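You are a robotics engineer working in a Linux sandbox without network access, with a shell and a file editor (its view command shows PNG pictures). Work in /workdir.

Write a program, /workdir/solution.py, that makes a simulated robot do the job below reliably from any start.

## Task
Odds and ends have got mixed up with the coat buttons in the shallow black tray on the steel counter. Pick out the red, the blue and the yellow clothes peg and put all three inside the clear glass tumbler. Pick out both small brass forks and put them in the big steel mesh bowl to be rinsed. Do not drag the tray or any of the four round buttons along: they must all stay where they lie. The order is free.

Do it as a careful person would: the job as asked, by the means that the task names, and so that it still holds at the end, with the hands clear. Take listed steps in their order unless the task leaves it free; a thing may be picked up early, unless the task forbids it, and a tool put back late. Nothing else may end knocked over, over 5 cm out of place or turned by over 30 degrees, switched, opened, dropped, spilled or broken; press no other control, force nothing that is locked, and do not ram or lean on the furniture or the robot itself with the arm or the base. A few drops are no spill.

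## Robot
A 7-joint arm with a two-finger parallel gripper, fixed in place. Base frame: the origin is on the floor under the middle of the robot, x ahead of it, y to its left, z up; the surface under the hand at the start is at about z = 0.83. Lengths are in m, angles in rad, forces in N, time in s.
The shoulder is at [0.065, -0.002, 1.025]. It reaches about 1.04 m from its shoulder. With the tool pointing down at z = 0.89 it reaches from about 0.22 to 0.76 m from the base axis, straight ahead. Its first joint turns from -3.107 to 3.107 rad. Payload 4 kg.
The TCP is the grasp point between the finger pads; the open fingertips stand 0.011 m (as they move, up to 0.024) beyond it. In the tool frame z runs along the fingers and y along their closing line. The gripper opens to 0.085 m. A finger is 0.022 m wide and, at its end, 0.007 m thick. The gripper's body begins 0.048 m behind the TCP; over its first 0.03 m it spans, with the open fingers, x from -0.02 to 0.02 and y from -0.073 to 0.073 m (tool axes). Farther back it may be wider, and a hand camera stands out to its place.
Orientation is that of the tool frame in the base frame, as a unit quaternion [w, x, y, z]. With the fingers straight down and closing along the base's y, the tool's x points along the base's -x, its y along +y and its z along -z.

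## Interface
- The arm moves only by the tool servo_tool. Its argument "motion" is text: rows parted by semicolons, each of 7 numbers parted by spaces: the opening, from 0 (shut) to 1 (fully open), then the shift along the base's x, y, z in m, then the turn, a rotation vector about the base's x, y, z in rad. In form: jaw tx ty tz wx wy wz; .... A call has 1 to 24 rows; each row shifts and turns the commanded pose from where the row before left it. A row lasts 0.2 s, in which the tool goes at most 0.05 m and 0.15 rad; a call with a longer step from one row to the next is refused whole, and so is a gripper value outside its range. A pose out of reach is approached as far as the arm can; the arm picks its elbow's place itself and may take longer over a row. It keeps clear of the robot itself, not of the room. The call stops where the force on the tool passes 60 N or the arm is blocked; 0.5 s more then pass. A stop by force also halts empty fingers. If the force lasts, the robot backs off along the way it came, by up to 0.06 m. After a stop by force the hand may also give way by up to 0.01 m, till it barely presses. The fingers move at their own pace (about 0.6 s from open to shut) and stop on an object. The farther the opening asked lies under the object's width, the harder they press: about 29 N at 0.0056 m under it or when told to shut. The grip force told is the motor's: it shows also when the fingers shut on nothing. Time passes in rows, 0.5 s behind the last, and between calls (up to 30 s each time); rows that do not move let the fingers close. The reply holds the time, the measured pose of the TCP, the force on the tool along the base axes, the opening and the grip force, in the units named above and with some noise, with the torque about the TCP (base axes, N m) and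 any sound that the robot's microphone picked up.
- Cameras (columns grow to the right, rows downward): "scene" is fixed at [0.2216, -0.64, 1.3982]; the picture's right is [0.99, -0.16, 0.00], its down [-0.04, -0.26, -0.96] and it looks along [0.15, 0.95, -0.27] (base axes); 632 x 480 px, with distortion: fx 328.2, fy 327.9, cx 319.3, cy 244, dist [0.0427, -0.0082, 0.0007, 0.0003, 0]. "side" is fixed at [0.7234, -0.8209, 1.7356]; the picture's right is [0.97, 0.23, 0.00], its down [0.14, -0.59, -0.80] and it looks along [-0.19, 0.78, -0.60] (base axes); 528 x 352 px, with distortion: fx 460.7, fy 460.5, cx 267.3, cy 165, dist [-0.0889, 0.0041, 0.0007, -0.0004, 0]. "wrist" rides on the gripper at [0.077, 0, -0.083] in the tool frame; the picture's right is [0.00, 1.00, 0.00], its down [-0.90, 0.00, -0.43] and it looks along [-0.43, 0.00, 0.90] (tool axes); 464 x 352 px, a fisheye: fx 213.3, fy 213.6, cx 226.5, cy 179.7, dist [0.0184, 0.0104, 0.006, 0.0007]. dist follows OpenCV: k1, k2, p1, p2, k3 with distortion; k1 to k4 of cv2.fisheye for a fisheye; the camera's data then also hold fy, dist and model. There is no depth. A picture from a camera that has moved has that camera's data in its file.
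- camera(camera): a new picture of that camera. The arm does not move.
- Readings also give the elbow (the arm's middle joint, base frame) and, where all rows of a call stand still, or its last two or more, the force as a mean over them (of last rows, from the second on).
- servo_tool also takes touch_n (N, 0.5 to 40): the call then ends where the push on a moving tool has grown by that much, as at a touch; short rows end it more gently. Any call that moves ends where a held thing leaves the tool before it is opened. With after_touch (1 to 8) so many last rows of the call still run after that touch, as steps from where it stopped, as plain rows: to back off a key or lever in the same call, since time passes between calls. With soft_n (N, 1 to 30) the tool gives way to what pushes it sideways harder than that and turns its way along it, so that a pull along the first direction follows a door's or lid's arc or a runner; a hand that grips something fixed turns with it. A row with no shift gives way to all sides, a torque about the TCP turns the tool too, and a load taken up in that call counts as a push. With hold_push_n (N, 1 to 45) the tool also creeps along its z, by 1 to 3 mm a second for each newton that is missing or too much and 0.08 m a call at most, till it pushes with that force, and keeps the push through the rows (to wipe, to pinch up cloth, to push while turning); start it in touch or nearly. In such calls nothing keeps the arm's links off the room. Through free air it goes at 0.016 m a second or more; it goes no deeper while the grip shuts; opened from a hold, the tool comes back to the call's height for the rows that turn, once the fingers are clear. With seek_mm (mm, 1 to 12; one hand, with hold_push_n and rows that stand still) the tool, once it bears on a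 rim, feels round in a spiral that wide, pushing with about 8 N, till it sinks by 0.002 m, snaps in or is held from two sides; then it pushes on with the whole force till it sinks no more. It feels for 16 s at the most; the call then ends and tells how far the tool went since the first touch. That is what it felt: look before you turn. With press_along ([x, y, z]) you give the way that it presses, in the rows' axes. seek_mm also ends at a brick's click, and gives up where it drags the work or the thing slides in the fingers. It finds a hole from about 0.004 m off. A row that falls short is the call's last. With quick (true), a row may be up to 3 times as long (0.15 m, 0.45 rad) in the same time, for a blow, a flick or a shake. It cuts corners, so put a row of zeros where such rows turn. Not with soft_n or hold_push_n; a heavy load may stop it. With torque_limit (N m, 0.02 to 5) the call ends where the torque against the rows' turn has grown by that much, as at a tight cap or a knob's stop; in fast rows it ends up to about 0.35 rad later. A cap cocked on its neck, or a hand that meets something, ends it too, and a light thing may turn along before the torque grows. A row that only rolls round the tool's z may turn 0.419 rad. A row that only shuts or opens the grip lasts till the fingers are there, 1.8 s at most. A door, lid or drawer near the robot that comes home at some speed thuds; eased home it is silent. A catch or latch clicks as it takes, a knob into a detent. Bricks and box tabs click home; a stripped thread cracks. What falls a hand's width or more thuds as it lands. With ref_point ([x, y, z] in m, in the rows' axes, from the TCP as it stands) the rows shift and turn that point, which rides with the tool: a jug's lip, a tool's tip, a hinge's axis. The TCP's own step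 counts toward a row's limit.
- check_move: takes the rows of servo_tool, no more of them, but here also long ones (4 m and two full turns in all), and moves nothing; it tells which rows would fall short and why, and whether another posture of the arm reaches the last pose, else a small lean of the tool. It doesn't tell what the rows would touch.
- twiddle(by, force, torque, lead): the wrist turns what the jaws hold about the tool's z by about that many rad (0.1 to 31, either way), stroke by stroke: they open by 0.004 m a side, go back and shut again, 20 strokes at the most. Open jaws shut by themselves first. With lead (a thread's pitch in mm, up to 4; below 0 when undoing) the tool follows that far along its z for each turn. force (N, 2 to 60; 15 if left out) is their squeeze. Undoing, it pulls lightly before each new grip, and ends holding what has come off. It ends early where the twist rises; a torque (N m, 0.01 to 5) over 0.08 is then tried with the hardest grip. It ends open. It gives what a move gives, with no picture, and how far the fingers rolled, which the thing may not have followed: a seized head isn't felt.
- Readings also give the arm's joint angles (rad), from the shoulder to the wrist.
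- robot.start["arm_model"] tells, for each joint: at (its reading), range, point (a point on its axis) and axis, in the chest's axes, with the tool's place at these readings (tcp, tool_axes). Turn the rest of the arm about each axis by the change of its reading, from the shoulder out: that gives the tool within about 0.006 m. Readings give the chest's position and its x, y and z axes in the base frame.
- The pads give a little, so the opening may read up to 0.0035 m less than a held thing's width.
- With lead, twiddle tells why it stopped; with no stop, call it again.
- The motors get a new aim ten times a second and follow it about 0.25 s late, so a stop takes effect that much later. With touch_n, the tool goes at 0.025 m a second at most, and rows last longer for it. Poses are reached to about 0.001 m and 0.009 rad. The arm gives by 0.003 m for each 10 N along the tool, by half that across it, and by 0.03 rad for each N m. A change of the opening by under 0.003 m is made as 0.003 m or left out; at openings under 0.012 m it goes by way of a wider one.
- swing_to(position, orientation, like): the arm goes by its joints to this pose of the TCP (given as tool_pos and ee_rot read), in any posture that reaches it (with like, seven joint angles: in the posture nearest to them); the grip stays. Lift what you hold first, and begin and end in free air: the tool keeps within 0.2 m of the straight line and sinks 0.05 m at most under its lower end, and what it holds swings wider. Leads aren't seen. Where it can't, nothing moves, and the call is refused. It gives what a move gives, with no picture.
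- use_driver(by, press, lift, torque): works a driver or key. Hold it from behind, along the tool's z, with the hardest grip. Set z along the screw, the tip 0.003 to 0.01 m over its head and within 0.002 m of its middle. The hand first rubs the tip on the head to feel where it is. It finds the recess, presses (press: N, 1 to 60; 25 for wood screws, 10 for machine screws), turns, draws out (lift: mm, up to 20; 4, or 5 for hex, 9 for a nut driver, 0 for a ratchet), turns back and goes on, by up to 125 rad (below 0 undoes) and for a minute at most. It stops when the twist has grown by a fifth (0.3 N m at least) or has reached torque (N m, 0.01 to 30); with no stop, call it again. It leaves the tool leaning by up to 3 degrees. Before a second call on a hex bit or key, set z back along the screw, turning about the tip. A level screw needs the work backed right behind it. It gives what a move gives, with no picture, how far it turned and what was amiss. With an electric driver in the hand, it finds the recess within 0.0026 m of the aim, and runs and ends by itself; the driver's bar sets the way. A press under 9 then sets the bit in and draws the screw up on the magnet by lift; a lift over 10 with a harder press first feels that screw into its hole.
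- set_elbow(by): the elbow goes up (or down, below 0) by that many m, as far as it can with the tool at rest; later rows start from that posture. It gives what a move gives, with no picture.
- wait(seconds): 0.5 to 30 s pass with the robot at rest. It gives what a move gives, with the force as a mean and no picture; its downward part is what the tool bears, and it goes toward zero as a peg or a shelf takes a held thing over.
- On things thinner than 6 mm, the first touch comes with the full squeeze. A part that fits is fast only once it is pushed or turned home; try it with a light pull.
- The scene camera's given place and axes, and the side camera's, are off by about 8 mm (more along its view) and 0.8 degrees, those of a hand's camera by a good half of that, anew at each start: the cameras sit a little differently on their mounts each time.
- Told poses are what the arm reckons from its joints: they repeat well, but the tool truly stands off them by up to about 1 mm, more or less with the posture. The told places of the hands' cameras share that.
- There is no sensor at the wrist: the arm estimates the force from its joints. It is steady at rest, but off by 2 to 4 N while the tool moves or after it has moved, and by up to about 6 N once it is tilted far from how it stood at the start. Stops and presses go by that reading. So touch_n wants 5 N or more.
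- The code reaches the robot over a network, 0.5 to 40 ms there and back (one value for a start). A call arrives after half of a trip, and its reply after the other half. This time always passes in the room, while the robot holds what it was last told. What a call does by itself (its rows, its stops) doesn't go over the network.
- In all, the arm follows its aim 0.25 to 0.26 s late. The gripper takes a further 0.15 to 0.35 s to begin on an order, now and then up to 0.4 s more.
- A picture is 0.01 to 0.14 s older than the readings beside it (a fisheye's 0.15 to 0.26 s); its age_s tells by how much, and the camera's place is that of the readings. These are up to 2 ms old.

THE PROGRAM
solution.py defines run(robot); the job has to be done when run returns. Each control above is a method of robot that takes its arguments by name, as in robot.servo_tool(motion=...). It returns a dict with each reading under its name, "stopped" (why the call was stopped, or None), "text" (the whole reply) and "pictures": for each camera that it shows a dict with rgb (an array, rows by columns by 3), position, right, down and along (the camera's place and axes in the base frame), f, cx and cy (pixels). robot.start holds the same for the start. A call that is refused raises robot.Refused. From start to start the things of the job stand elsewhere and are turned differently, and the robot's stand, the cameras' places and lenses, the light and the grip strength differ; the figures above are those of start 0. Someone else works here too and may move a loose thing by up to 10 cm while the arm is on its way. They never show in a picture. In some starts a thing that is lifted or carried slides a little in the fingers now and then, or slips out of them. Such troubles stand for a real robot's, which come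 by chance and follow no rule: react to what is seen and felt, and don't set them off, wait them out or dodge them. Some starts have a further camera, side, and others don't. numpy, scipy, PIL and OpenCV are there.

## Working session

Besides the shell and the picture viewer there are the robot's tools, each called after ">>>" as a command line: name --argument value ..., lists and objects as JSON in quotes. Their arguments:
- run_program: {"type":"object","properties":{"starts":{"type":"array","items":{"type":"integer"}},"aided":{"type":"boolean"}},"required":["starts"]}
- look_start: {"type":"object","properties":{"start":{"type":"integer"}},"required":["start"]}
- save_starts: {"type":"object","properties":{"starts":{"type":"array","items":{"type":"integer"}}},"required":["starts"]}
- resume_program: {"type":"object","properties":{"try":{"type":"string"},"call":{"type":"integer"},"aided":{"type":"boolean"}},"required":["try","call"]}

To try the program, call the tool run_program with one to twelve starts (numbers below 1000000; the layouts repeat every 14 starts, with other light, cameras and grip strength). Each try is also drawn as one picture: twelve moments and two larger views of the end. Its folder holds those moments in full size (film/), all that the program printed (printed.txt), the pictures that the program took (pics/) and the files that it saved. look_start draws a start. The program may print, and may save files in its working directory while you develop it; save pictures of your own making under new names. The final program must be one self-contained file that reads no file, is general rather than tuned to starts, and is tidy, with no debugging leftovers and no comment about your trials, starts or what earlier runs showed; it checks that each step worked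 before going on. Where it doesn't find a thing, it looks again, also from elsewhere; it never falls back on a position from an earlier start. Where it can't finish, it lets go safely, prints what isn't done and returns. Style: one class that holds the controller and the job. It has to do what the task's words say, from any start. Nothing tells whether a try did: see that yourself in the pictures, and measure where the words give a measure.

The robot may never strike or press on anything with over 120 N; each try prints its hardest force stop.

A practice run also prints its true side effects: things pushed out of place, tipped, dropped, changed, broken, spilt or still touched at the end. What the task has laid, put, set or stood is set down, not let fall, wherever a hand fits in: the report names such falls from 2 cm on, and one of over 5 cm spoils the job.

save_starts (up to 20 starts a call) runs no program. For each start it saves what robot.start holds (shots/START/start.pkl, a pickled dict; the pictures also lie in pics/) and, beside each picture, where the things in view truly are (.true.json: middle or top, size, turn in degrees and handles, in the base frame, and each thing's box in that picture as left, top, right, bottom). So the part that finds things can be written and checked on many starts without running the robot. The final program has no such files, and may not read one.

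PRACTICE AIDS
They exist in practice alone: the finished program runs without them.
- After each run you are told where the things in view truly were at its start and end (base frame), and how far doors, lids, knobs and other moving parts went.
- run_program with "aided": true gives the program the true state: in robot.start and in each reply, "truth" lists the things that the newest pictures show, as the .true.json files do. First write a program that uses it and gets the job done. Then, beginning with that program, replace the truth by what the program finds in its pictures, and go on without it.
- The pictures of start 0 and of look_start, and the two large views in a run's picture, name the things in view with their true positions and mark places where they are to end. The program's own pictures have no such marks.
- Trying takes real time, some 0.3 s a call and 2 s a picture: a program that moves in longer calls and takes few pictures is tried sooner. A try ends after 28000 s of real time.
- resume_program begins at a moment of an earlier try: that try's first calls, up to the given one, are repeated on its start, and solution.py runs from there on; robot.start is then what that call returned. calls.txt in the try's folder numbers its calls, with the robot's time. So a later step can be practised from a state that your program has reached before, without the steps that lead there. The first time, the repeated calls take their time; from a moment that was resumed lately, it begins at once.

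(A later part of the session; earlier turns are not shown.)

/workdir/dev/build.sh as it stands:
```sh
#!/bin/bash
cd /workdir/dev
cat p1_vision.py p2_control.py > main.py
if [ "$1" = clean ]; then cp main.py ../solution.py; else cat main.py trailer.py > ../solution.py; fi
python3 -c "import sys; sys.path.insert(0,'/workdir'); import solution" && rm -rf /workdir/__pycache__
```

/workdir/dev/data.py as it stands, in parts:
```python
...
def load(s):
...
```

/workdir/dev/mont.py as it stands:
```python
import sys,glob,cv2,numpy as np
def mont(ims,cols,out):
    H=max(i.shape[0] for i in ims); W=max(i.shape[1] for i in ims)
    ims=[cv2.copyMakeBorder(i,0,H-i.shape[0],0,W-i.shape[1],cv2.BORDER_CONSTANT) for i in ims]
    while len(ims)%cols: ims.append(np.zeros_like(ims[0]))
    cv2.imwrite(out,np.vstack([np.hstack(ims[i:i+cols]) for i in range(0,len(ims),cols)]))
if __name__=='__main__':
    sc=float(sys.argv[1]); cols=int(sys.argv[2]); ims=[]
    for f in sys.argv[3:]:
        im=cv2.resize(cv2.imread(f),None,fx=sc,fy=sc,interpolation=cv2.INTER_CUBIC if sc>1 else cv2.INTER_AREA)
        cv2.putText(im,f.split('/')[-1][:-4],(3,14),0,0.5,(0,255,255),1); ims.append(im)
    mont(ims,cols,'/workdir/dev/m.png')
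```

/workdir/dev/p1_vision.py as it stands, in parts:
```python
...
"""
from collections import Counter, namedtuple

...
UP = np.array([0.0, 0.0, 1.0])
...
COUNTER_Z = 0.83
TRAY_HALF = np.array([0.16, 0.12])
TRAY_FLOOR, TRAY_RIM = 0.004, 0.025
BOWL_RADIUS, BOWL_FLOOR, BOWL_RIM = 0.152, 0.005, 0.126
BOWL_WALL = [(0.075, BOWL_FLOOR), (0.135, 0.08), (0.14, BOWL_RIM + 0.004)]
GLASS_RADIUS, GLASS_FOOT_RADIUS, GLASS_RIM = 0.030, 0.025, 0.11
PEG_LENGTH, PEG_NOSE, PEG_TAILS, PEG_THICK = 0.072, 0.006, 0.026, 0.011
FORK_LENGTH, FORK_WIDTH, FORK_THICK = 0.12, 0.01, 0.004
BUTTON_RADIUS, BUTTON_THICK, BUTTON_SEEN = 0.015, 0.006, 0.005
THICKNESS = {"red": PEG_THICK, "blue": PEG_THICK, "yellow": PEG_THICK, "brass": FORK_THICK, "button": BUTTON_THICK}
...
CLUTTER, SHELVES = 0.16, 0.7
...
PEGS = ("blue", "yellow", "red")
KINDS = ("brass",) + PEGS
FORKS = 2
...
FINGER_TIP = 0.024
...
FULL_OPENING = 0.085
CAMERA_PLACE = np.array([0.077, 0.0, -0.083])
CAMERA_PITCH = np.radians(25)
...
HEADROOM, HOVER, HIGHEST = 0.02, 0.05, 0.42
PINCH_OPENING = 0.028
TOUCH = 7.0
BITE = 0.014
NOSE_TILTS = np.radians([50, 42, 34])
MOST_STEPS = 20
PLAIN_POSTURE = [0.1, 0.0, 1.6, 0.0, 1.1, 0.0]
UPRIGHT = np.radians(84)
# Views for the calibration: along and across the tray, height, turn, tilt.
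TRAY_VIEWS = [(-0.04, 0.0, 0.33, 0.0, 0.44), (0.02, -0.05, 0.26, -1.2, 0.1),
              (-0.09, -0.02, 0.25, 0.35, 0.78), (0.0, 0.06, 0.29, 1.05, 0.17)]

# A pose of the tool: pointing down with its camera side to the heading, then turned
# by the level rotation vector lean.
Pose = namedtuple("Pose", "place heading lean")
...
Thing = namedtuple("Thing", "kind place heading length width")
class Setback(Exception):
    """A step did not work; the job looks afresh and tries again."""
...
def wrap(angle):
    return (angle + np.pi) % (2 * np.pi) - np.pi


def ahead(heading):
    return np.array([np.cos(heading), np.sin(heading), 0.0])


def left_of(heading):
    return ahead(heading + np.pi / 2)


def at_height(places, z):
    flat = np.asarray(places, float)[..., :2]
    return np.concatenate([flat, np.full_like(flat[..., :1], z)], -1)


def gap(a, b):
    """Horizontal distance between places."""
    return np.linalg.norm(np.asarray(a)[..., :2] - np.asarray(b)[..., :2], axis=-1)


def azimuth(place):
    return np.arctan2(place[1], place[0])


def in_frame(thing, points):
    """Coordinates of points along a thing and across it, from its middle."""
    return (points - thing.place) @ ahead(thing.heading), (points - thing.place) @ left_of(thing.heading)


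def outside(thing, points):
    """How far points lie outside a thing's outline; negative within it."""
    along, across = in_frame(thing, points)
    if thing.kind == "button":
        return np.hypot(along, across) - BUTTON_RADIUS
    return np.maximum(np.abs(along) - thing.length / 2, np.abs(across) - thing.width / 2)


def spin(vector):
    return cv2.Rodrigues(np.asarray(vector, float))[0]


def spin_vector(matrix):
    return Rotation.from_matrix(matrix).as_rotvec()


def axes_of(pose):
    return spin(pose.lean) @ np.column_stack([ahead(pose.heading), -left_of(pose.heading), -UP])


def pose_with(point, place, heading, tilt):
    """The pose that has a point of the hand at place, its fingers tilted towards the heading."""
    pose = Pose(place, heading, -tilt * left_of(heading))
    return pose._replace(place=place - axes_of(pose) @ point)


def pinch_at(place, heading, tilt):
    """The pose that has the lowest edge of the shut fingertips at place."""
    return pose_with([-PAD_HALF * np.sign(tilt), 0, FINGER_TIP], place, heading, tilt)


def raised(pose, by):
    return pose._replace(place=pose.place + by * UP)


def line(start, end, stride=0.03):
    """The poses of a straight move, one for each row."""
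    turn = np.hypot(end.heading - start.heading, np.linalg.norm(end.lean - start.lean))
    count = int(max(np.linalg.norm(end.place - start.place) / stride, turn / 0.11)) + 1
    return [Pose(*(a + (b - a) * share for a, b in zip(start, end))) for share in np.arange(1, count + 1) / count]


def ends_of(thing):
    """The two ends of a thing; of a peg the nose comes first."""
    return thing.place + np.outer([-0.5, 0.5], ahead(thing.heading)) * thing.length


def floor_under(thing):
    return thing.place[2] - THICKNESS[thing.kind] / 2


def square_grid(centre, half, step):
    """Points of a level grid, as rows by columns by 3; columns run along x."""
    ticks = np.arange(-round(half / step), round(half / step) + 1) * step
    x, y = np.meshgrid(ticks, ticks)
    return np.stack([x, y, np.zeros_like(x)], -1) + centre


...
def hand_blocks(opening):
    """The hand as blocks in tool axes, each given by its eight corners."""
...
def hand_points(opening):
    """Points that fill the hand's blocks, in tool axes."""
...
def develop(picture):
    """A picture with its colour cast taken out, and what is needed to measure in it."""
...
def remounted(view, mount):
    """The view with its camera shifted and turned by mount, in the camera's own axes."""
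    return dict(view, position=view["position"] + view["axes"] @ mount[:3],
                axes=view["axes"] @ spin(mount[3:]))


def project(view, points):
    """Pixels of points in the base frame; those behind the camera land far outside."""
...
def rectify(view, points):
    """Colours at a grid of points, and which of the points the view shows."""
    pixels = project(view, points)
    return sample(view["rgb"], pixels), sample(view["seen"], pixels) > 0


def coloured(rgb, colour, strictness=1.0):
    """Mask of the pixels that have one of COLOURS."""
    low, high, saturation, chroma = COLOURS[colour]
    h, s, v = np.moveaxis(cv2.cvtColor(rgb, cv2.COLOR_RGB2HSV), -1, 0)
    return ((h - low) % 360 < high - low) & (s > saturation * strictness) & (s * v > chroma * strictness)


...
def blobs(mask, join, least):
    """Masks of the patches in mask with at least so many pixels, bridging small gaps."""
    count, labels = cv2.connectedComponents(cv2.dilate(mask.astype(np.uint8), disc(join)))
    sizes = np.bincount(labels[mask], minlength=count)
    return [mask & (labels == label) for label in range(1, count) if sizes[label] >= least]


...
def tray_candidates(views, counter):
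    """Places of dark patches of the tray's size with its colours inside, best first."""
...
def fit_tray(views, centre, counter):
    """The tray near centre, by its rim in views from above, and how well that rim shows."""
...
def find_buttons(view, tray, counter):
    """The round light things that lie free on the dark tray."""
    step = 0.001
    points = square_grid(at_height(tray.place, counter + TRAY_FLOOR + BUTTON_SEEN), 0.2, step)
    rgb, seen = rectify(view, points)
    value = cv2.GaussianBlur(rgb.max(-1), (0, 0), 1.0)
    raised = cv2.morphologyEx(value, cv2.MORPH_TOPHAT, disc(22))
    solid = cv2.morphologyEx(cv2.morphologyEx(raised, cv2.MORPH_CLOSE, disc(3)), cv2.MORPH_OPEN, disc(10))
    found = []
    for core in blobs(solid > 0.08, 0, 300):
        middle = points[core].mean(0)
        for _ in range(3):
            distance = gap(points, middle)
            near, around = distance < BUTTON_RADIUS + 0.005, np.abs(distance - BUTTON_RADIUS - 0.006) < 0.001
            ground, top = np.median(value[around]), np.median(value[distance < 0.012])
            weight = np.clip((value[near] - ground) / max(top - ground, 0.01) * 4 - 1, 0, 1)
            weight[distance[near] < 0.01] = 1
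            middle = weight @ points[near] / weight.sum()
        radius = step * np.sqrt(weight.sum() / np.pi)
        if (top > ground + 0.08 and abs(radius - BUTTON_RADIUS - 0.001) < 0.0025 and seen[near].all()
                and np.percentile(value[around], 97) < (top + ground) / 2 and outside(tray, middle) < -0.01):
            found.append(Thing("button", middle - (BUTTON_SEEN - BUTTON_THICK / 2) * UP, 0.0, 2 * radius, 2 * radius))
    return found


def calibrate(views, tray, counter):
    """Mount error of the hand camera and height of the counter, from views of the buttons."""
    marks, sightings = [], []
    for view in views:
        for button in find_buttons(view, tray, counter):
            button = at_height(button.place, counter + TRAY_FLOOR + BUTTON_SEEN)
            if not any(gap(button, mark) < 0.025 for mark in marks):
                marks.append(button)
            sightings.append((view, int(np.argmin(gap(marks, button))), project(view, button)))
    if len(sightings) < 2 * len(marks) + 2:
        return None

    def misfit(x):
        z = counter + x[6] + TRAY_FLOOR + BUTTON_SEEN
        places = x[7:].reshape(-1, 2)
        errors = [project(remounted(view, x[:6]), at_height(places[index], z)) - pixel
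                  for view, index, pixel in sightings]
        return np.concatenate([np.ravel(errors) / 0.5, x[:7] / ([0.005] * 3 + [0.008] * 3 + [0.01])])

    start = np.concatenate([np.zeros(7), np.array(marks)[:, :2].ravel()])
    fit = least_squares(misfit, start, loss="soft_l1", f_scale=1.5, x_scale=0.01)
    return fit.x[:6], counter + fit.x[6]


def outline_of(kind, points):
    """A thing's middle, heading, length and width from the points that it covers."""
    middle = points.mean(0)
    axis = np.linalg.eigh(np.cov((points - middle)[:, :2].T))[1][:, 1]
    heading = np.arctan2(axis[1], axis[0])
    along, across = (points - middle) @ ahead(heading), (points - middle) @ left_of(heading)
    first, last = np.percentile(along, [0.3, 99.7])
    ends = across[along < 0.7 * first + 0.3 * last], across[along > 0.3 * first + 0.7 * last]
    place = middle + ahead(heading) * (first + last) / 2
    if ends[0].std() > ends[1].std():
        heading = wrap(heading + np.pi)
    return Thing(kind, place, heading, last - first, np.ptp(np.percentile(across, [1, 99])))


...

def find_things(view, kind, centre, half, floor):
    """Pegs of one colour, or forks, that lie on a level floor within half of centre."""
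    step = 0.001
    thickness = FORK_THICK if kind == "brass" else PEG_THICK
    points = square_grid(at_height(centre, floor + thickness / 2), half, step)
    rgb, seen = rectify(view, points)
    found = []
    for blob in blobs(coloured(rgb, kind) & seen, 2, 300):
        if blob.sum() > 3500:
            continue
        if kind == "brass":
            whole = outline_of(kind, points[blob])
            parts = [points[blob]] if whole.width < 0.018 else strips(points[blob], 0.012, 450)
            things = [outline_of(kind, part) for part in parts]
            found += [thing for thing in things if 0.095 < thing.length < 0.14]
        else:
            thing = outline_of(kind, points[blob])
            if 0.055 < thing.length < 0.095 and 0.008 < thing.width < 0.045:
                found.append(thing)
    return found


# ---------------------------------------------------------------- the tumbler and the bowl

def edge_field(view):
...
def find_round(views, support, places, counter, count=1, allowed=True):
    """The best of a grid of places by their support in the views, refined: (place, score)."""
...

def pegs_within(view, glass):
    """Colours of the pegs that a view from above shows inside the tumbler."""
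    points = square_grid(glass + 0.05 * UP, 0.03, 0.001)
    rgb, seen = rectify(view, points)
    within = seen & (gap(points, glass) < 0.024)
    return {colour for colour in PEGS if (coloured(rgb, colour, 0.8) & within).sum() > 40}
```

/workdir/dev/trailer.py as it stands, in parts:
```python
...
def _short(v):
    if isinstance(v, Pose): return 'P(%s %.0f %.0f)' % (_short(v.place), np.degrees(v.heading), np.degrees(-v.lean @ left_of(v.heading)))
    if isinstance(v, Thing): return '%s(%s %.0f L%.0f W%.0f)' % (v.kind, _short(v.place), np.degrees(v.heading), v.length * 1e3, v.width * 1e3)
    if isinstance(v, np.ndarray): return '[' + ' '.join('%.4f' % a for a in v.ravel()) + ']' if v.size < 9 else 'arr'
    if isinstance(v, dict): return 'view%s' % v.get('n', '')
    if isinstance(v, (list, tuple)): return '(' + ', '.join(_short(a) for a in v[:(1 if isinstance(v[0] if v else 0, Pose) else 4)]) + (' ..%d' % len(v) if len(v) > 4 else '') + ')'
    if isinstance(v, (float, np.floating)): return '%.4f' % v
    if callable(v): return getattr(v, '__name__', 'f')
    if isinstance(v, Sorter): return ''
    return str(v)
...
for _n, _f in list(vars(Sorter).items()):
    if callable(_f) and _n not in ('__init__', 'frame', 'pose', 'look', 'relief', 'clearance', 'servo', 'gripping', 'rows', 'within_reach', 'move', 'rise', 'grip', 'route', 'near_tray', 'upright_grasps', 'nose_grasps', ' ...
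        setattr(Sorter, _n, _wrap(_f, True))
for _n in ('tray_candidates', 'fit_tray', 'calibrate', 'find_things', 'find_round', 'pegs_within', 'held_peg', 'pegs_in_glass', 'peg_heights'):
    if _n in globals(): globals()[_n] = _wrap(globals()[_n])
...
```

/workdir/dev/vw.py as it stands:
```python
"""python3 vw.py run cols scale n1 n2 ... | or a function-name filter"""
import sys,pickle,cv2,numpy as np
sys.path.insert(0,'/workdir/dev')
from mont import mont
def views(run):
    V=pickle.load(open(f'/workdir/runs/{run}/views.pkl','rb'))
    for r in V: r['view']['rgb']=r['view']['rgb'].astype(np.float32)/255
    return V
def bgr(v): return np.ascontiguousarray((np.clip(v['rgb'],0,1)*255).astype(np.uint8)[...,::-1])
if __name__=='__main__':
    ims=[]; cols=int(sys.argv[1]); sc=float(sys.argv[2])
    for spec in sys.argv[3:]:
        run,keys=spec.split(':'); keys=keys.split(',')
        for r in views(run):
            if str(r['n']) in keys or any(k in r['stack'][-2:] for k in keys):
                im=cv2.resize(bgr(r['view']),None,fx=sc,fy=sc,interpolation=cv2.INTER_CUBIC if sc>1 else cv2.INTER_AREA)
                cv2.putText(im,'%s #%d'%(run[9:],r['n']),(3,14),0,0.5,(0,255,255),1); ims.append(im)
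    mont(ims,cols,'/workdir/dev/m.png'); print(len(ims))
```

View /workdir/dev/m.png

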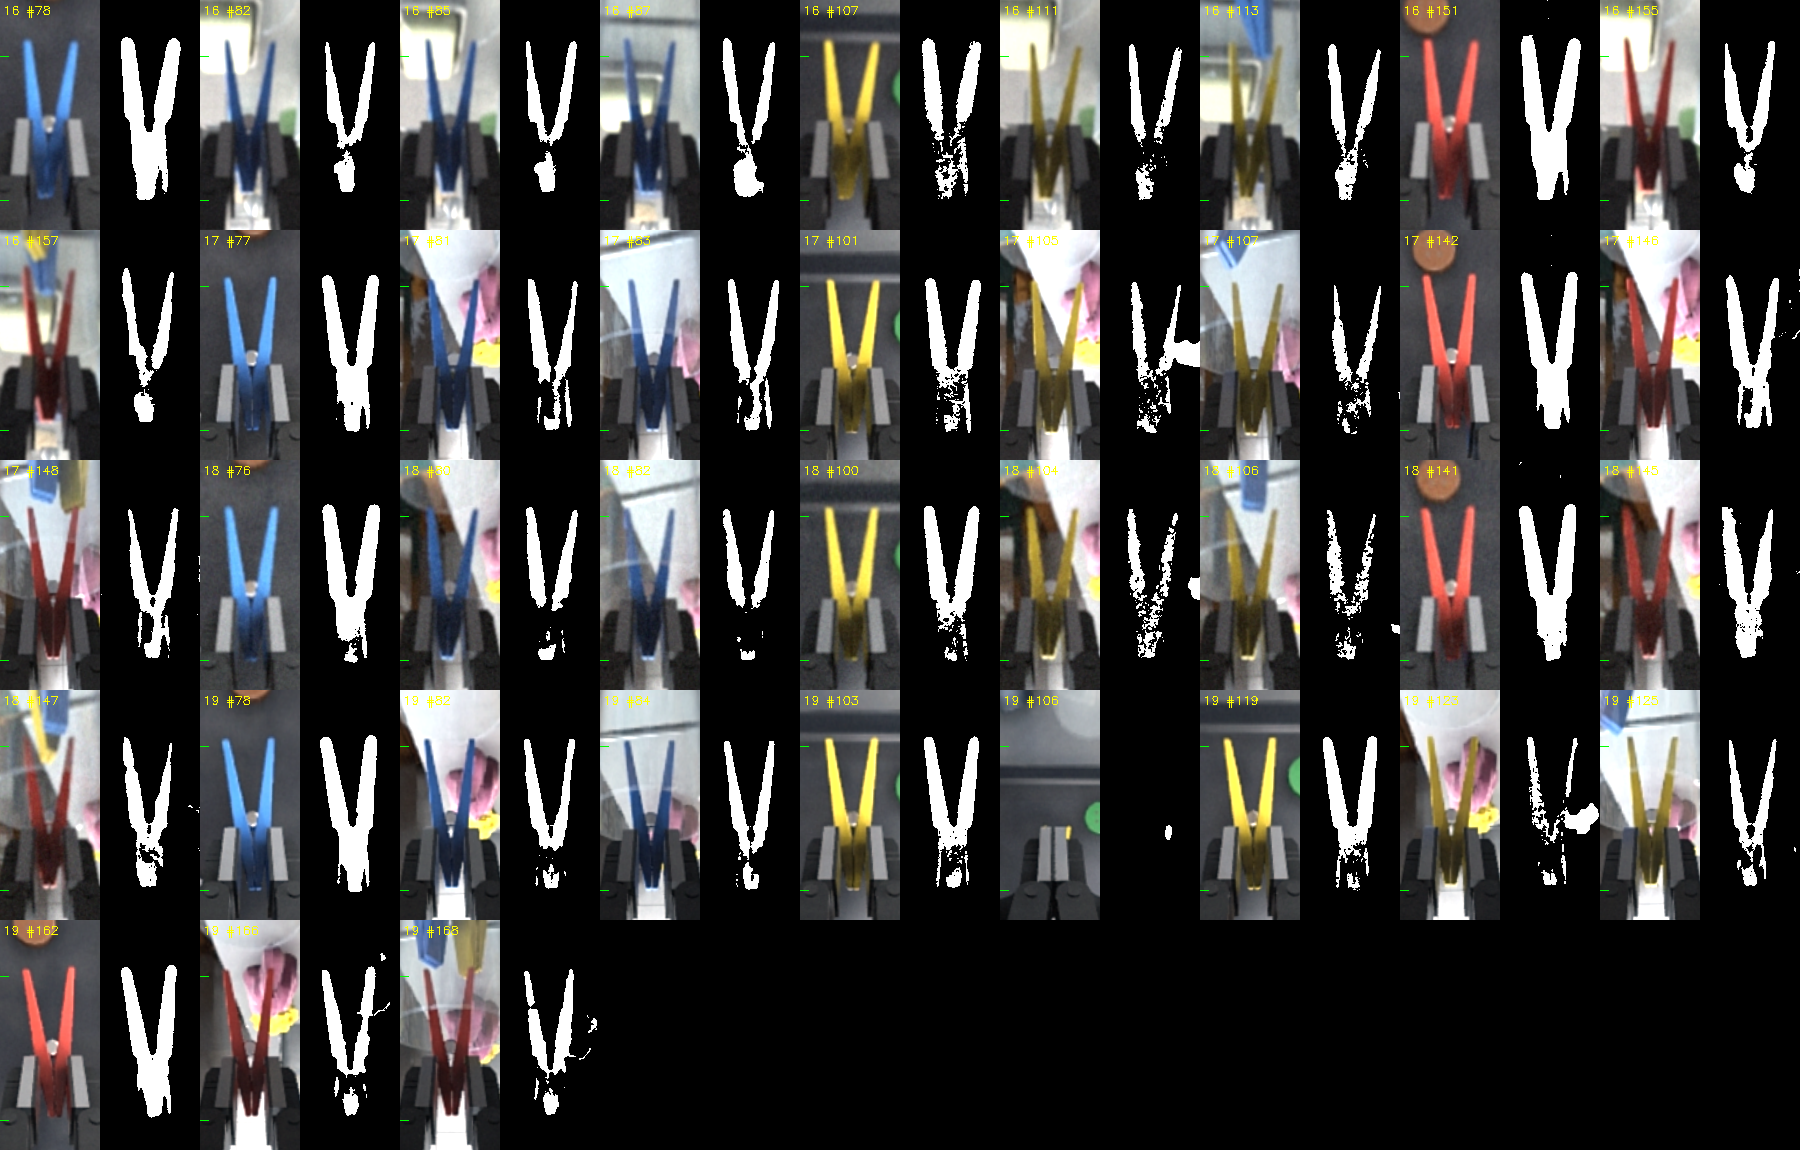

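```bash
cd /workdir/dev && cp p1_vision.py p1_old.py && cp p2_control.py p2_old.py && python3 - <<'E'
import re
s=open('p1_vision.py').read()
def rep(a,b):
    global s
    assert s.count(a)==1,(a,s.count(a))
    s=s.replace(a,b)
rep("PEG_LENGTH, PEG_NOSE, PEG_TAILS, PEG_THICK = 0.072, 0.006, 0.026, 0.011\nFORK_LENGTH, FORK_WIDTH, FORK_THICK = 0.12, 0.01, 0.004\n",
    "PEG_LENGTH, PEG_TAILS, PEG_THICK = 0.072, 0.026, 0.011\nFORK_THICK = 0.004\n")
rep("""MOST_STEPS = 20
PLAIN_POSTURE = [0.1, 0.0, 1.6, 0.0, 1.1, 0.0]
UPRIGHT = np.radians(84)
""","""UPRIGHT = np.radians(84)
DROP_TURNS = np.radians([135, -135, 120, -120, 150, -150, 105, -105, 90, -90, 165, -165, 70, -70, 45, -45])
PLAIN_POSTURE = [0.1, 0.0, 1.6, 0.0, 1.1, 0.0]
MOST_STEPS = 24
""")
rep("""              (-0.09, -0.02, 0.25, 0.35, 0.78), (0.0, 0.06, 0.29, 1.05, 0.17)]
""","""              (-0.09, -0.02, 0.25, 0.35, 0.78), (0.0, 0.06, 0.29, 1.05, 0.17)]
# Places to look from for a thing that has fallen: along and across the tray.
SEARCH_VIEWS = [(-0.1, -0.18), (0.0, -0.24), (0.06, -0.12), (-0.1, 0.0), (0.06, 0.05), (-0.04, 0.16), (0.03, 0.26)]
""")
a=s.index("def calibrate("); b=s.index("def outline_of(")
s=s[:a]+'''def calibrate(views, tray, counter):
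    """Mount error of the hand camera and height of the counter, from views of the buttons."""
    marks, sightings = [], []
    for number, view in enumerate(views):
        for button in find_buttons(view, tray, counter):
            button = at_height(button.place, counter + TRAY_FLOOR + BUTTON_SEEN)
            if not any(gap(button, mark) < 0.025 for mark in marks):
                marks.append(button)
            sightings.append((number, int(np.argmin(gap(marks, button))), project(view, button)))
    if len(sightings) < 2 * len(marks) + 2:
        raise Setback("too few of the buttons were seen")
    spreads = np.array([0.005] * 3 + [0.008] * 3 + [0.002] + [0.0004] * 3 * len(views))

    def misfit(x):
        mount, rise, arm_errors, places = np.split(x, [6, 7, len(spreads)])
        places = at_height(places.reshape(-1, 2), counter + rise[0] + TRAY_FLOOR + BUTTON_SEEN)
        errors = [project(remounted(views[number], mount), places[mark] + arm_errors.reshape(-1, 3)[number]) - pixel
                  for number, mark, pixel in sightings]
        return np.concatenate([np.ravel(errors) / 0.35, x[:len(spreads)] / spreads])

    start = np.concatenate([0 * spreads, np.array(marks)[:, :2].ravel()])
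    fit = least_squares(misfit, start, loss="soft_l1", f_scale=1.5, x_scale=0.01)
    return fit.x[:6], counter + fit.x[6]


'''+s[b:]
rep('''def find_things(view, kind, centre, half, floor):''','''def find_things(view, kind, centre, half, floor, strictness=1.0):''')
rep('''    step = 0.001
    thickness = FORK_THICK if kind == "brass" else PEG_THICK
    points = square_grid(at_height(centre, floor + thickness / 2), half, step)
''','''    points = square_grid(at_height(centre, floor + THICKNESS[kind] / 2), half, 0.001)
''')
rep("blobs(coloured(rgb, kind) & seen, 2, 300)","blobs(coloured(rgb, kind, strictness) & seen, 2, 300)")
rep('''# ---------------------------------------------------------------- the tumbler and the bowl
''','''def seen_length(view, kind, nose, way, across):
    """How far along way from nose the view shows both arms of a peg."""
    lengths, widths = np.arange(0.03, 0.11, 0.0005), np.linspace(-0.02, 0.02, 80)
    points = nose + lengths[:, None, None] * way + widths[:, None] * across
    mask = coloured(rectify(view, points)[0], kind, 0.6)
    both = mask[:, widths < 0].any(1) & mask[:, widths > 0].any(1)
    return lengths[np.argmax(np.cumsum(both - 0.5))]


# ---------------------------------------------------------------- the tumbler and the bowl
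''')
a=s.index("def pegs_within(")
s=s[:a]+'''def pegs_within(view, glass):
    """For each peg that a view from above shows in the tumbler, the points it covers, from the axis."""
    points = square_grid(glass + 0.06 * UP, 0.025, 0.001)
    rgb, seen = rectify(view, points)
    masks = {kind: coloured(rgb, kind, 0.8) & seen & (gap(points, glass) < 0.023) for kind in PEGS}
    return {kind: points[mask] - glass for kind, mask in masks.items() if mask.sum() > 40}
'''
open('p1_vision.py','w').write(s)
E
cat > p2_control.py <<'E'


# ---------------------------------------------------------------- the controller and the job

class Sorter:
    """Moves the arm among the things it has seen, and does the job with it."""

    def __init__(self, robot):
        self.robot = robot
        self.troubles = (Setback, robot.Refused)
        self.reading = robot.start
        self.opening = FULL_OPENING
        self.mount = np.zeros(6)
        self.counter = COUNTER_Z
        self.floor_error = 0.0
        self.tray = self.bowl = self.glass = None
        self.lying, self.in_bowl, self.in_glass = [], [], {}
        self.held = self.held_ends = None
        self.attempts = Counter()

    # ---- sensing

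    def frame(self):
        """Measured place and axes of the tool."""
        quaternion = np.roll(self.reading["ee_rot"], -1)
        return np.array(self.reading["tool_pos"]), Rotation.from_quat(quaternion).as_matrix()

    def pose(self):
        place, axes = self.frame()
        lean = np.cross(axes[:, 2], UP) / np.sinc(np.arccos(np.clip(-axes[2, 2], -1, 1)) / np.pi)
        return Pose(place, azimuth(spin(-lean) @ axes[:, 0]), lean)

    def note(self, reading):
        """Takes in a reply, and notices if the held thing is gone."""
        self.reading = reading
        if self.held and (reading["gripper_width"] < 0.002 or "left the tool" in (reading["stopped"] or "")):
            self.held = None
            raise Setback("it slipped out of the fingers")

    def look(self):
        """A view from the hand camera, with the fingers marked as unseen."""
        self.note(self.robot.camera(camera="wrist"))
        view = remounted(develop(self.reading["pictures"]["wrist"]), self.mount)
        place, axes = self.frame()
        for block in hand_blocks(self.reading["gripper_width"])[:7]:
            corners = project(view, block.reshape(-1, 3) @ axes.T + place)
            cv2.fillConvexPoly(view["seen"], cv2.convexHull(corners.astype(np.int32)), 0)
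        return view

    # ---- what is in the way

    def relief(self, points, skip):
        """The height at each of the points that the hand has to stay above."""
        along, across = in_frame(self.tray, points)
        beyond = outside(self.tray, points)
        height = np.full(len(points), CLUTTER)
        if self.glass is not None:
            for place, reach in ((self.tray.place, 0.2), (self.glass, 0.09), (self.bowl, 0.17)):
                depth, side = in_frame(self.tray, place)
                height[(np.abs(across - side) < reach) & (along < depth + reach)] = 0
        if skip is not None and outside(self.tray, skip.place) > 0:
            height[gap(points, skip.place) < 0.11] = 0
        height[beyond < 0.006] = TRAY_RIM + 0.003
        height[beyond < -0.012] = TRAY_FLOOR
        height[along > TRAY_HALF[0] + 0.025] = SHELVES
        if self.bowl is not None:
            radius = gap(points, self.bowl)
            wall = np.interp(radius, *zip(*BOWL_WALL))
            height = np.where(radius < BOWL_RADIUS + 0.006, wall, height)
        if self.glass is not None:
            height[gap(points, self.glass) < GLASS_RADIUS + 0.008] = GLASS_RIM + 0.003
        height += self.counter
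        for thing in self.lying + self.in_bowl:
            if thing is not skip:
                under = outside(thing, points) < 0.002
                height[under] = np.maximum(height[under], floor_under(thing) + THICKNESS[thing.kind] + 0.001)
        return height

    def clearance(self, pose, points, skip=None):
        """How far points in tool axes stay above everything but skip, at this pose."""
        points = points @ axes_of(pose).T + pose.place
        return (points[:, 2] - self.relief(points, skip)).min()

    # ---- moving

    def rows(self, poses):
        """The rows of a motion from where the tool stands through the poses."""
        place, axes = self.frame()
        rows = []
        for pose in poses:
            row = [self.opening / FULL_OPENING, *(pose.place - place), *spin_vector(axes_of(pose) @ axes.T)]
            rows.append(" ".join(f"{value:.5f}" for value in row))
            place, axes = pose.place, axes_of(pose)
        return rows

    def servo(self, poses, **guards):
        """Runs through the poses, one a row, and comes to rest; gives the reason if it is stopped."""
        rows = self.rows(poses + poses[-1:])
        for first in range(0, len(rows), 24):
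            self.note(self.robot.servo_tool(motion=";".join(rows[first:first + 24]), **guards))
            if self.reading["stopped"]:
                return self.reading["stopped"]
        return None

    def move(self, poses):
        stopped = self.servo(poses)
        if stopped:
            raise Setback(f"the move was stopped: {stopped}")
        if np.linalg.norm(self.pose().place - poses[-1].place) > 0.01:
            raise Setback("the move fell short")

    def rise(self, by):
        self.move(line(self.pose(), raised(self.pose(), by), 0.015))

    def lower(self, goal, past=0.0):
        """Goes down to goal, or creeps so far past it, unless it touches; gives the height left."""
        start = self.pose()
        goal = goal._replace(heading=start.heading + wrap(goal.heading - start.heading))
        near = raised(goal, min(0.005, start.place[2] - goal.place[2]))
        self.servo(line(start, near, 0.02) + line(near, raised(goal, -past), 0.0012), touch_n=TOUCH)
        return self.pose().place[2] - goal.place[2]

    def grip(self, opening):
        self.opening = opening
        self.note(self.robot.servo_tool(motion=f"{opening / FULL_OPENING:.5f} 0 0 0 0 0 0"))

    def release(self):
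        """Parts the fingers and lifts them clear."""
        self.held = None
        self.grip(max(self.opening, PINCH_OPENING))
        if self.pose().place[2] < self.counter + 0.2:
            self.rise(HOVER)

    def within_reach(self, poses):
        rows = self.rows(poses[::-len(poses) // 24][::-1])
        return "would fall short" not in self.robot.check_move(motion=";".join(rows))["text"]

    def route(self, goal, hover):
        """Poses up, across and down to hover above goal, if the arm can go on from there to goal."""
        start = self.pose()
        points = hand_points(max(self.opening, self.reading["gripper_width"]))
        if self.held:
            points = np.concatenate([points, np.linspace(*self.held_ends, 8)])
        short = wrap(goal.heading - start.heading)
        for turn in (short, short - np.copysign(2 * np.pi, short))[:1 + (abs(short) > 1)]:
            end = raised(goal, hover)._replace(heading=start.heading + turn)
            lacks = [(pose.place[2], HEADROOM - self.clearance(pose, points)) for pose in line(start, end, 0.015)]
            cruise = max([z + lack for z, lack in lacks if lack > 0], default=0)
            up, over = (raised(pose, max(cruise - pose.place[2], 0)) for pose in (start, end))
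            poses = line(start, up, 0.02) + [up] + line(up, over) + [over] + line(over, end, 0.02)
            if cruise < self.counter + HIGHEST and self.within_reach(poses + line(end, raised(end, -hover))):
                return poses
        return None

    def approach(self, goals, hover=0.0, skip=None):
        """Goes to hover above the first of the goals that is clear and within reach, and gives it."""
        points = hand_points(max(self.opening, PINCH_OPENING))
        goals = [goal for goal in goals if self.clearance(goal, points, skip) >= 0][:20]
        for afresh in (False, True):
            if afresh and goals:
                self.swing_over(self.tray.place)
            for goal in goals:
                poses = self.route(goal, hover)
                if poses:
                    self.move(poses)
                    return goal
        raise Setback("there is no clear way within reach")

    def swing_over(self, place):
        """Brings the hand high over place with the arm in its plain posture."""
        way = azimuth(place)
        pose = pose_with(CAMERA_PLACE, at_height(place, self.counter + 0.44) - 0.05 * ahead(way), way, CAMERA_PITCH)
        if self.pose().place[2] < pose.place[2] - 0.02:
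            self.rise(pose.place[2] - self.pose().place[2])
        quaternion = np.roll(Rotation.from_matrix(axes_of(pose)).as_quat(), 1)
        self.note(self.robot.swing_to(position=pose.place.tolist(), orientation=quaternion.tolist(),
                                      like=[float(way), *PLAIN_POSTURE]))
        self.move([self.pose()])

    def look_from(self, place, height, turn=0.0, tilt=CAMERA_PITCH):
        """A view with the camera at a height over place; turn counts from the tray's heading."""
        if not self.held:
            self.opening = FULL_OPENING
        self.approach([pose_with(CAMERA_PLACE, at_height(place, self.counter + height + more),
                                 self.tray.heading + turn + aside, tilt + lean)
                       for more in (0, 0.04, 0.08) for lean in (0, 0.25) for aside in (0, -0.5, 0.5)])
        return self.look()

    # ---- finding things

    def near_tray(self, along, across):
        return self.tray.place + along * ahead(self.tray.heading) + across * left_of(self.tray.heading)

    def survey(self):
        """Finds the tray, calibrates the hand camera over it, and finds the bowl and the tumbler."""
        self.mount, self.counter = np.zeros(6), COUNTER_Z
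        self.find_tray()
        views = [self.look_from(self.near_tray(along, across), height, turn, tilt)
                 for along, across, height, turn, tilt in TRAY_VIEWS]
        self.mount, self.counter = calibrate(views, self.tray, self.counter)
        views = [remounted(view, self.mount) for view in views]
        self.tray = fit_tray(views, self.tray.place, self.counter)[0]
        self.find_vessels(views)

    def find_tray(self):
        fixed = [develop(picture) for name, picture in self.robot.start["pictures"].items() if name != "wrist"]
        around = [0.55 * ahead(way) for way in (0, -0.7, 0.7, -1.4, 1.4)]
        for place in tray_candidates(fixed, self.counter)[:1] + around:
            try:
                self.swing_over(place)
            except self.robot.Refused:
                continue
            view = self.look()
            for centre in [place] + tray_candidates([view], self.counter):
                tray, quality = fit_tray([view], centre, self.counter)
                if quality > 0.25:
                    self.tray = tray
                    return
        raise Setback("the tray was not found")

    def find_vessels(self, views):
        """Looks on both sides of the tray for the bowl and the tumbler, and then into each of them."""
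        self.bowl = self.glass = None
        places = square_grid(self.tray.place, 0.48, 0.004)
        beside = (outside(self.tray, places) > 0.015) & (np.abs(in_frame(self.tray, places)[0]) < 0.2)
        for along, height in ((-0.05, 0.35), (0.04, 0.31), (-0.12, 0.31)):
            views = views + [self.look_from(self.near_tray(along, across), height, tilt=0.3) for across in (0.22, -0.2)]
            bowls = find_round(views[-2:], bowl_support, places, self.counter, 2, beside)
            if any(self.inspect_bowl(place) for place, score in bowls if score > 0.15):
                glasses = find_round(views, glass_support, places, self.counter, 4,
                                     beside & (gap(places, self.bowl) > BOWL_RADIUS))
                if any(self.inspect_glass(place) for place, _ in glasses):
                    return
        raise Setback("the bowl and the tumbler were not both found")

    def sight(self, view, support, place):
        """Where the view shows the bowl or the tumbler that stood at place, and how well."""
        return find_round([view], support, square_grid(place, 0.12, 0.003), self.counter)[0]

    def look_into(self, support, place, height, turn, tilt):
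        """The place of a vessel near place and a view from straight above it, if there is one."""
        for _ in range(4):
            view = self.look_from(place, height, turn + 0.6 * wrap(azimuth(place) - self.tray.heading), tilt)
            found, score = self.sight(view, support, place)
            if score < 0.28:
                break
            if gap(found, place) < 0.012:
                return found, view
            place = found
        return None, None

    def inspect_glass(self, place, turn=0.0):
        """Notes where the tumbler is and what it holds; tells whether it was found near place."""
        found, view = self.look_into(glass_support, place, 0.28, turn, CAMERA_PITCH)
        if view:
            self.glass = found
            self.in_glass.update((kind, points) for kind, points in pegs_within(view, found).items()
                                 if not self.held or kind != self.held.kind)
        return bool(view)

    def inspect_bowl(self, place, turn=0.0):
        """Notes where the bowl is and what it holds; tells whether it was found near place."""
        found, view = self.look_into(bowl_support, place, 0.31, turn, 0.3)
        if view:
            self.bowl = found
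            forks = find_things(view, "brass", found, 0.14, self.counter + BOWL_FLOOR, 0.7)
            if not self.held:
                self.in_bowl = [fork for fork in forks if gap(fork.place, found) < 0.11]
        return bool(view)

    def check_glass(self, turn=0.0):
        if not self.inspect_glass(self.glass, turn):
            self.find_vessels([])

    def check_bowl(self, turn=0.0):
        if not self.inspect_bowl(self.bowl, turn):
            self.find_vessels([])

    def inspect_tray(self, turn=0.0):
        """Notes what lies in the tray."""
        view = self.look_from(self.near_tray(-0.03, 0), 0.32, turn)
        tray, quality = fit_tray([view], self.tray.place, self.counter)
        if quality > 0.25 and gap(tray.place, self.tray.place) > 0.01:
            self.tray = tray
        floor = self.counter + TRAY_FLOOR
        things = [thing for kind in KINDS for thing in find_things(view, kind, self.tray.place, 0.24, floor)]
        self.lying = [thing for thing in things + find_buttons(view, self.tray, self.counter)
                      if outside(self.tray, thing.place) < 0]
        _, shoulder, swivel = self.reading["joint angles"][:3]
        if shoulder < 0 or abs(swivel) > 0.8:
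            self.swing_over(self.tray.place)

    def find_stray(self):
        """A missing thing that lies near the tray, on whose place two views agree."""
        earlier = []
        for along, across in SEARCH_VIEWS:
            place = self.near_tray(along, across)
            view = self.look_from(place, 0.32, tilt=0.3)
            things = [thing for kind in set(self.missing())
                      for thing in find_things(view, kind, place, 0.26, self.counter, 0.85)
                      if outside(self.tray, thing.place) > 0 and gap(thing.place, self.glass) > GLASS_RADIUS
                      and (kind in PEGS or gap(thing.place, self.bowl) > 0.11)]
            for thing in things:
                if any(other.kind == thing.kind and gap(other.place, thing.place) < 0.012 for other in earlier):
                    return thing
            earlier += things
        return None

    # ---- picking and placing

    def upright_grasps(self, thing):
        """Grasps from straight above, the lowest first."""
        shifts = (0, -0.01, 0.01, -0.02, 0.02, -0.035, 0.035) if thing.kind == "brass" else (-0.018, -0.027, -0.008)
        headings = sorted((thing.heading, thing.heading + np.pi), key=lambda way: abs(wrap(way - azimuth(thing.place))))
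        grasps = [pinch_at(at_height(thing.place + shift * ahead(thing.heading), floor_under(thing) + 0.001), heading, 0)
                  for shift in shifts for heading in headings]
        points = np.concatenate([hand_points(PINCH_OPENING), hand_points(0.0)])
        grasps = [raised(pose, max(0, 0.0005 - self.clearance(pose, points, thing))) for pose in grasps]
        return sorted((pose for pose in grasps if pose.place[2] < thing.place[2] + FINGER_TIP + TRAY_RIM),
                      key=lambda pose: round(pose.place[2] - thing.place[2], 4))

    def nose_grasps(self, peg):
        """Grasps with the hand tilted, so that the peg sticks out from the fingertips."""
        bite = at_height(peg.place + (BITE - PEG_LENGTH / 2) * ahead(peg.heading), floor_under(peg) + 0.001)
        points = np.concatenate([hand_points(PINCH_OPENING), hand_points(0.0)])
        return [pose for pose in (pinch_at(bite, peg.heading, tilt) for tilt in NOSE_TILTS)
                if self.clearance(pose, points, peg) >= 0]

    def hover_over(self, thing, grasps):
        """Follows the thing till it is seen to lie under the fingers; gives it and its grasp."""
        self.opening = PINCH_OPENING
        for _ in range(5):
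            goal = self.approach(grasps(thing), HOVER, thing)
            seen = find_things(self.look(), thing.kind, thing.place, 0.17, floor_under(thing), 0.85)
            if not seen:
                raise Setback("it is not where it was")
            before, thing = thing, min(seen, key=lambda other: gap(other.place, thing.place))
            self.lying = [other for other in self.lying if other is not before] + [thing]
            for pose in grasps(thing):
                shift = max(gap(pose.place, goal.place), gap(thing.place, before.place))
                if shift < 0.005 and np.linalg.norm(axes_of(pose) - axes_of(goal)) < 0.12:
                    return thing, pose
        raise Setback("it does not lie still")

    def pick(self, thing, grasps):
        """Takes the thing by one of the poses that grasps gives for it, and lifts it."""
        thing, grasp = self.hover_over(thing, grasps)
        if grasp.lean.any():
            left = self.lower(raised(grasp, self.floor_error + 0.001))
        else:
            left = self.lower(grasp, 0.01)
            self.rise(0.0015)
            if abs(left) < 0.005:
                self.floor_error = left + 0.0015
        if left > 0.005:
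            raise Setback("the fingers met something on the way down")
        self.grip(0.0)
        if not 0.002 < self.reading["gripper_width"] < 0.024:
            raise Setback("the fingers did not get hold of it")
        place, axes = self.frame()
        self.held, self.held_ends = thing, (ends_of(thing) - place) @ axes
        self.lying = [other for other in self.lying if other is not thing]
        self.rise(HOVER)

    def level_pose(self, middle, heading):
        """The pose that lays the held thing level with its middle there, the hand at the heading."""
        first, last = self.held_ends
        tilt = np.arctan((last - first)[2] / (last - first)[0])
        tilt = tilt if tilt > 0.2 else 0.0
        place = pose_with((first + last) / 2, middle, heading, tilt).place
        pose = pinch_at(middle + (0.0015 - THICKNESS[self.held.kind] / 2) * UP, heading, tilt)
        return pose._replace(place=at_height(place, pose.place[2]))

    def set_down(self, goal):
        if self.lower(goal, 0.01) > 0.025:
            raise Setback("it met something on the way down")
        self.rise(0.0015)
        self.release()

    def lay_in_tray(self):
        """Sets the held thing down where the tray is free; a peg so that its nose can be got at."""
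        flip = np.pi * (self.held_ends[1, 0] < self.held_ends[0, 0])
        z = self.counter + TRAY_FLOOR + THICKNESS[self.held.kind] / 2
        options = []
        for turn, along, across in product((0, -0.4, 0.4, -0.8, 0.8, -1.5), range(-10, 11, 2), range(-8, 9, 2)):
            laid = self.held._replace(place=at_height(self.near_tray(along / 100, across / 100), z),
                                      heading=self.tray.heading + turn)
            body = np.linspace(*ends_of(laid), 8)
            room = min([outside(other, body).min() for other in self.lying]
                       + [-outside(self.tray, body).max() - 0.01, 0.04])
            if room > 0.022:
                options.append((0.01 * abs(turn + 0.4) + 0.05 * gap(laid.place, self.pose().place) - room, laid))
        spots = [laid for _, laid in sorted(options, key=lambda option: option[0])]
        goals = [self.level_pose(laid.place, laid.heading + flip) for laid in spots
                 if laid.kind == "brass" or len(self.nose_grasps(laid)) == len(NOSE_TILTS)]
        self.set_down(self.approach(goals, HOVER))

    def bowl_fork(self, fork):
        """Takes a fork and lays it on the floor of the bowl."""
        self.pick(fork, self.upright_grasps)
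        for _ in range(4):
            way = self.pose().heading
            middle = at_height(self.bowl, self.counter + BOWL_FLOOR + FORK_THICK / 2)
            goals = [self.level_pose(middle + side * left_of(way + turn) - 0.005 * ahead(way + turn), way + turn)
                     for turn in (0, 0.5, -0.5, 1, -1, 1.5, -1.5) for side in (0.025, -0.025, 0.04, -0.04, 0)]
            goal = self.approach(goals, BOWL_RIM + 0.02)
            found, score = self.sight(self.look(), bowl_support, self.bowl)
            if score > 0.15 and gap(found, self.bowl) < 0.012:
                self.set_down(goal)
                self.check_bowl()
                return
            self.check_bowl()
        raise Setback("the bowl does not stand still")

    def free_side(self, heading):
        """How crowded the best spot in the tumbler is for tails that face the heading, and its offset."""
        taken = np.concatenate([np.zeros((0, 3)), *self.in_glass.values()])
        reach = 0.011 if self.held.width > 0.02 else 0.003
        spots = [Thing("tails", shift * ahead(heading), heading, PEG_THICK, PEG_TAILS)
                 for shift in np.linspace(-reach, reach, 5)]
        crowding = [np.exp(-np.maximum(outside(spot, taken), 0) / 0.003).sum() for spot in spots]
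        return min(crowding), spots[np.argmin(crowding)].place

    def drop_poses(self):
        """Poses that hold the peg upright in the tumbler's mouth, the fingertips just over the rim."""
        nose, tails = self.held_ends
        tilt = np.arctan2(*(tails - nose)[[2, 0]]) - UPRIGHT
        foot = at_height(self.glass, self.counter + GLASS_RIM - (0.035 if self.in_glass else 0.05))
        options = []
        for rank, heading in enumerate(azimuth(self.glass) + DROP_TURNS):
            pose = pose_with(tails, foot, heading, tilt)
            tips = pinch_at(at_height(self.glass, self.counter + GLASS_RIM + 0.004), heading, tilt)
            options.append((self.free_side(heading)[0] + 1.5 * rank, raised(pose, max(0, tips.place[2] - pose.place[2]))))
        return [pose for _, pose in sorted(options, key=lambda option: option[0])]

    def glass_shift(self):
        """Checks the held peg and the tumbler in a new view; gives how far that is off, if it is near."""
        view = self.look()
        place, axes = self.frame()
        nose, tails = self.held_ends * [1, 0, 1] @ axes.T + place
        length = seen_length(view, self.held.kind, nose, (tails - nose) / self.held.length, axes[:, 1])
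        if abs(length - self.held.length - 0.004) > 0.008:
            raise Setback("the peg has slid in the fingers")
        found, score = self.sight(view, glass_support, self.glass)
        return found - self.glass if score > 0.18 and gap(found, self.glass) < 0.012 else None

    def glass_peg(self, peg):
        """Takes a peg and lets it into the tumbler, or first lays it so that its nose can be taken."""
        if outside(self.tray, peg.place) > 0 or not any(self.route(pose, HOVER) for pose in self.nose_grasps(peg)):
            self.pick(peg, self.upright_grasps)
            self.lay_in_tray()
            return
        self.pick(peg, self.nose_grasps)
        for _ in range(4):
            goal = self.approach(self.drop_poses(), 0.065)
            shift = self.glass_shift()
            if shift is not None:
                left = self.lower(goal._replace(place=goal.place + shift + self.free_side(goal.heading)[1]))
                if left < 0.01 and self.glass_shift() is not None:
                    self.release()
                    self.check_glass()
                    return
                self.rise(0.065 - left)
            self.check_glass()
        raise Setback("the peg could not be let into the tumbler")

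    def let_go(self):
        """Empties the hand without letting anything fall."""
        for way in (self.lay_in_tray, self.lay_below):
            if self.held:
                with suppress(*self.troubles):
                    way()
        with suppress(*self.troubles):
            self.release()

    def lay_below(self):
        self.lower(raised(self.pose(), self.counter + FINGER_TIP - self.pose().place[2]))

    # ---- the job

    def missing(self):
        """The kinds of the things that have not been seen where they belong."""
        return [kind for kind in PEGS if kind not in self.in_glass] + ["brass"] * (FORKS - len(self.in_bowl))

    def next_thing(self):
        """A thing that is still to be put away; for a missing one it looks again from elsewhere."""
        for turn in (0.0, 0.9, -0.9):
            self.inspect_tray(turn)
            wanted = [thing for thing in self.lying if thing.kind != "button"]
            if wanted:
                return min(wanted, key=lambda thing: self.attempts[thing.kind] // 4)
            self.check_bowl(turn)
            self.check_glass(turn)
            stray = self.missing() and self.find_stray()
            if stray or not self.missing():
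                return stray or None
        return None

    def work(self):
        for _ in range(MOST_STEPS):
            try:
                if self.glass is None:
                    self.survey()
                thing = self.next_thing()
                if thing is None:
                    break
                self.attempts[thing.kind] += 1
                if thing.kind == "brass":
                    self.bowl_fork(thing)
                else:
                    self.in_glass.pop(thing.kind, None)
                    self.glass_peg(thing)
            except self.troubles as trouble:
                print(f"Setback: {trouble}"[:70])
                self.let_go()
        for kind in self.missing():
            print("Not done:", "a fork is not in the bowl" if kind == "brass" else f"the {kind} peg is not in the tumbler")
        if not self.missing():
            print("Done.")


def run(robot):
    Sorter(robot).work()
E
sed -i 's/^from collections import Counter, namedtuple$/from collections import Counter, namedtuple\nfrom contextlib import suppress\nfrom itertools import product/' p1_vision.py
sed -i "s/'frame', 'pose', 'look', /'frame', 'pose', 'look', 'note', 'missing', 'free_side', 'level_pose', 'sight', 'look_into', 'check_glass', 'check_bowl', 'next_thing', /; s/'held_peg', 'pegs_in_glass', 'peg_heights'/'seen_length'/" trailer.py
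sed -i "s/    if isinstance(v, dict): return 'view%s' % v.get('n', '')/    if isinstance(v, dict): return 'view%s' % v.get('n', '') if 'rgb' in v else str({k: len(p) for k, p in v.items()})/" trailer.py
./build.sh; python3 - <<'E'
import pickle
s=pickle.load(open('/workdir/shots/3/start.pkl','rb')); print(s.keys())
E
sed -n 1,12p /workdir/runs/011_start18/calls.txt | cut -c1-200
```

```text
dict_keys(['stopped', 'text', 't', 'tool_pos', 'ee_rot', 'wrist_force', 'wrist_torque', 'gripper_width', 'grip_force', 'joint angles', 'elbow', 'chest position', 'chest axes', 'pictures', 'arm_model'])
1 5.2 s swing_to
2 6.1 s servo_tool
3 6.1 s camera
4 6.7 s check_move
5 9.6 s servo_tool
6 9.7 s camera
7 9.8 s check_move
8 13.7 s servo_tool
9 13.7 s camera
10 13.9 s check_move
11 18.6 s servo_tool
12 18.6 s camera
```

```bash
cd /workdir && python3 - <<'E'
s=open('dev/p2_control.py').read()
a="            self.lying = [other for other in self.lying if other is not before] + [thing]\n"
b="            self.lying = [other for other in self.lying\n                          if other is not before and gap(other.place, thing.place) > 0.005] + [thing]\n"
assert a in s
open('dev/p2_control.py','w').write(s.replace(a,b))
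E
dev/build.sh; cat > dev/t_sc.py <<'E'
import sys; sys.path.insert(0,'/workdir/dev')
from vw import *
from main import *
for run in sys.argv[1:]:
    out=[]
    for r in views(run):
        if not r['held'] or 'pick' in r['stack'] or 'let_go' in r['stack']: continue
        kind,ends=r['held']; place,axes=r['frame']
        sup,pl,nm=(bowl_support,r['bowl'],'bowl') if kind=='brass' else (glass_support,r['glass'],'tumbler')
        T=[t for t in r['truth'] if nm in t['name']]
        f=find_round([r['view']],sup,square_grid(pl,0.12,0.003),r['counter'],2)
        e=(f[0][0]-T[0]['centre'])[:2]*1e3 if T else (0,0)
        s='%s#%d %.2f/%.2f (%.0f %.0f)'%(kind[0:2],r['n'],f[0][1],f[1][1],*e)
        if kind!='brass':
            nose,tails=ends*[1,0,1]@axes.T+place; L=np.linalg.norm(ends[1]-ends[0])
            s+=' L%+.0f'%((seen_length(r['view'],kind,nose,(tails-nose)/L,axes[:,1])-L)*1e3)
        out.append(s)
    print(run,' | '.join(out))
E
python3 dev/t_sc.py 011_start16 011_start17 011_start18 011_start19
```

```text
011_start16 br#38 0.30/0.09 (-3 8) | br#60 0.41/0.08 (7 0) | bl#82 0.36/0.16 (-5 3) L+0 | bl#85 0.36/0.19 (-5 4) L+1 | bl#87 0.21/0.20 (-7 4) L+0 | ye#111 0.33/0.22 (-4 2) L-0 | ye#113 0.26/0.19 (-6 4) L-1 | re#155 0.34/0.16 (-2 3) L+1 | re#157 0.29/0.17 (-6 3) L+1
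011_start17 br#38 0.38/0.08 (1 3) | br#59 0.38/0.07 (-2 3) | bl#81 0.39/0.21 (1 2) L-1 | bl#83 0.30/0.23 (0 1) L-0 | ye#105 0.38/0.20 (-2 -1) L-1 | ye#107 0.28/0.22 (1 2) L-2 | re#146 0.35/0.19 (1 -0) L+0 | re#148 0.28/0.20 (1 2) L-0
011_start18 br#38 0.40/0.07 (-2 0) | br#59 0.43/0.06 (-3 -2) | bl#80 0.32/0.17 (-0 -2) L-1 | bl#82 0.25/0.18 (6 -6) L-1 | ye#104 0.29/0.18 (1 -3) L-2 | ye#106 0.26/0.14 (3 -6) L-2 | re#145 0.30/0.17 (2 -2) L-0 | re#147 0.26/0.16 (3 -6) L-2
011_start19 br#38 0.44/0.10 (-3 2) | br#60 0.41/0.06 (-3 -0) | bl#82 0.38/0.19 (0 1) L+0 | bl#84 0.34/0.20 (-1 3) L-1 | ye#123 0.38/0.21 (-1 1) L+1 | ye#125 0.37/0.20 (-1 2) L+0 | re#166 0.36/0.19 (-1 1) L+0 | re#168 0.33/0.21 (-2 3) L-0
```

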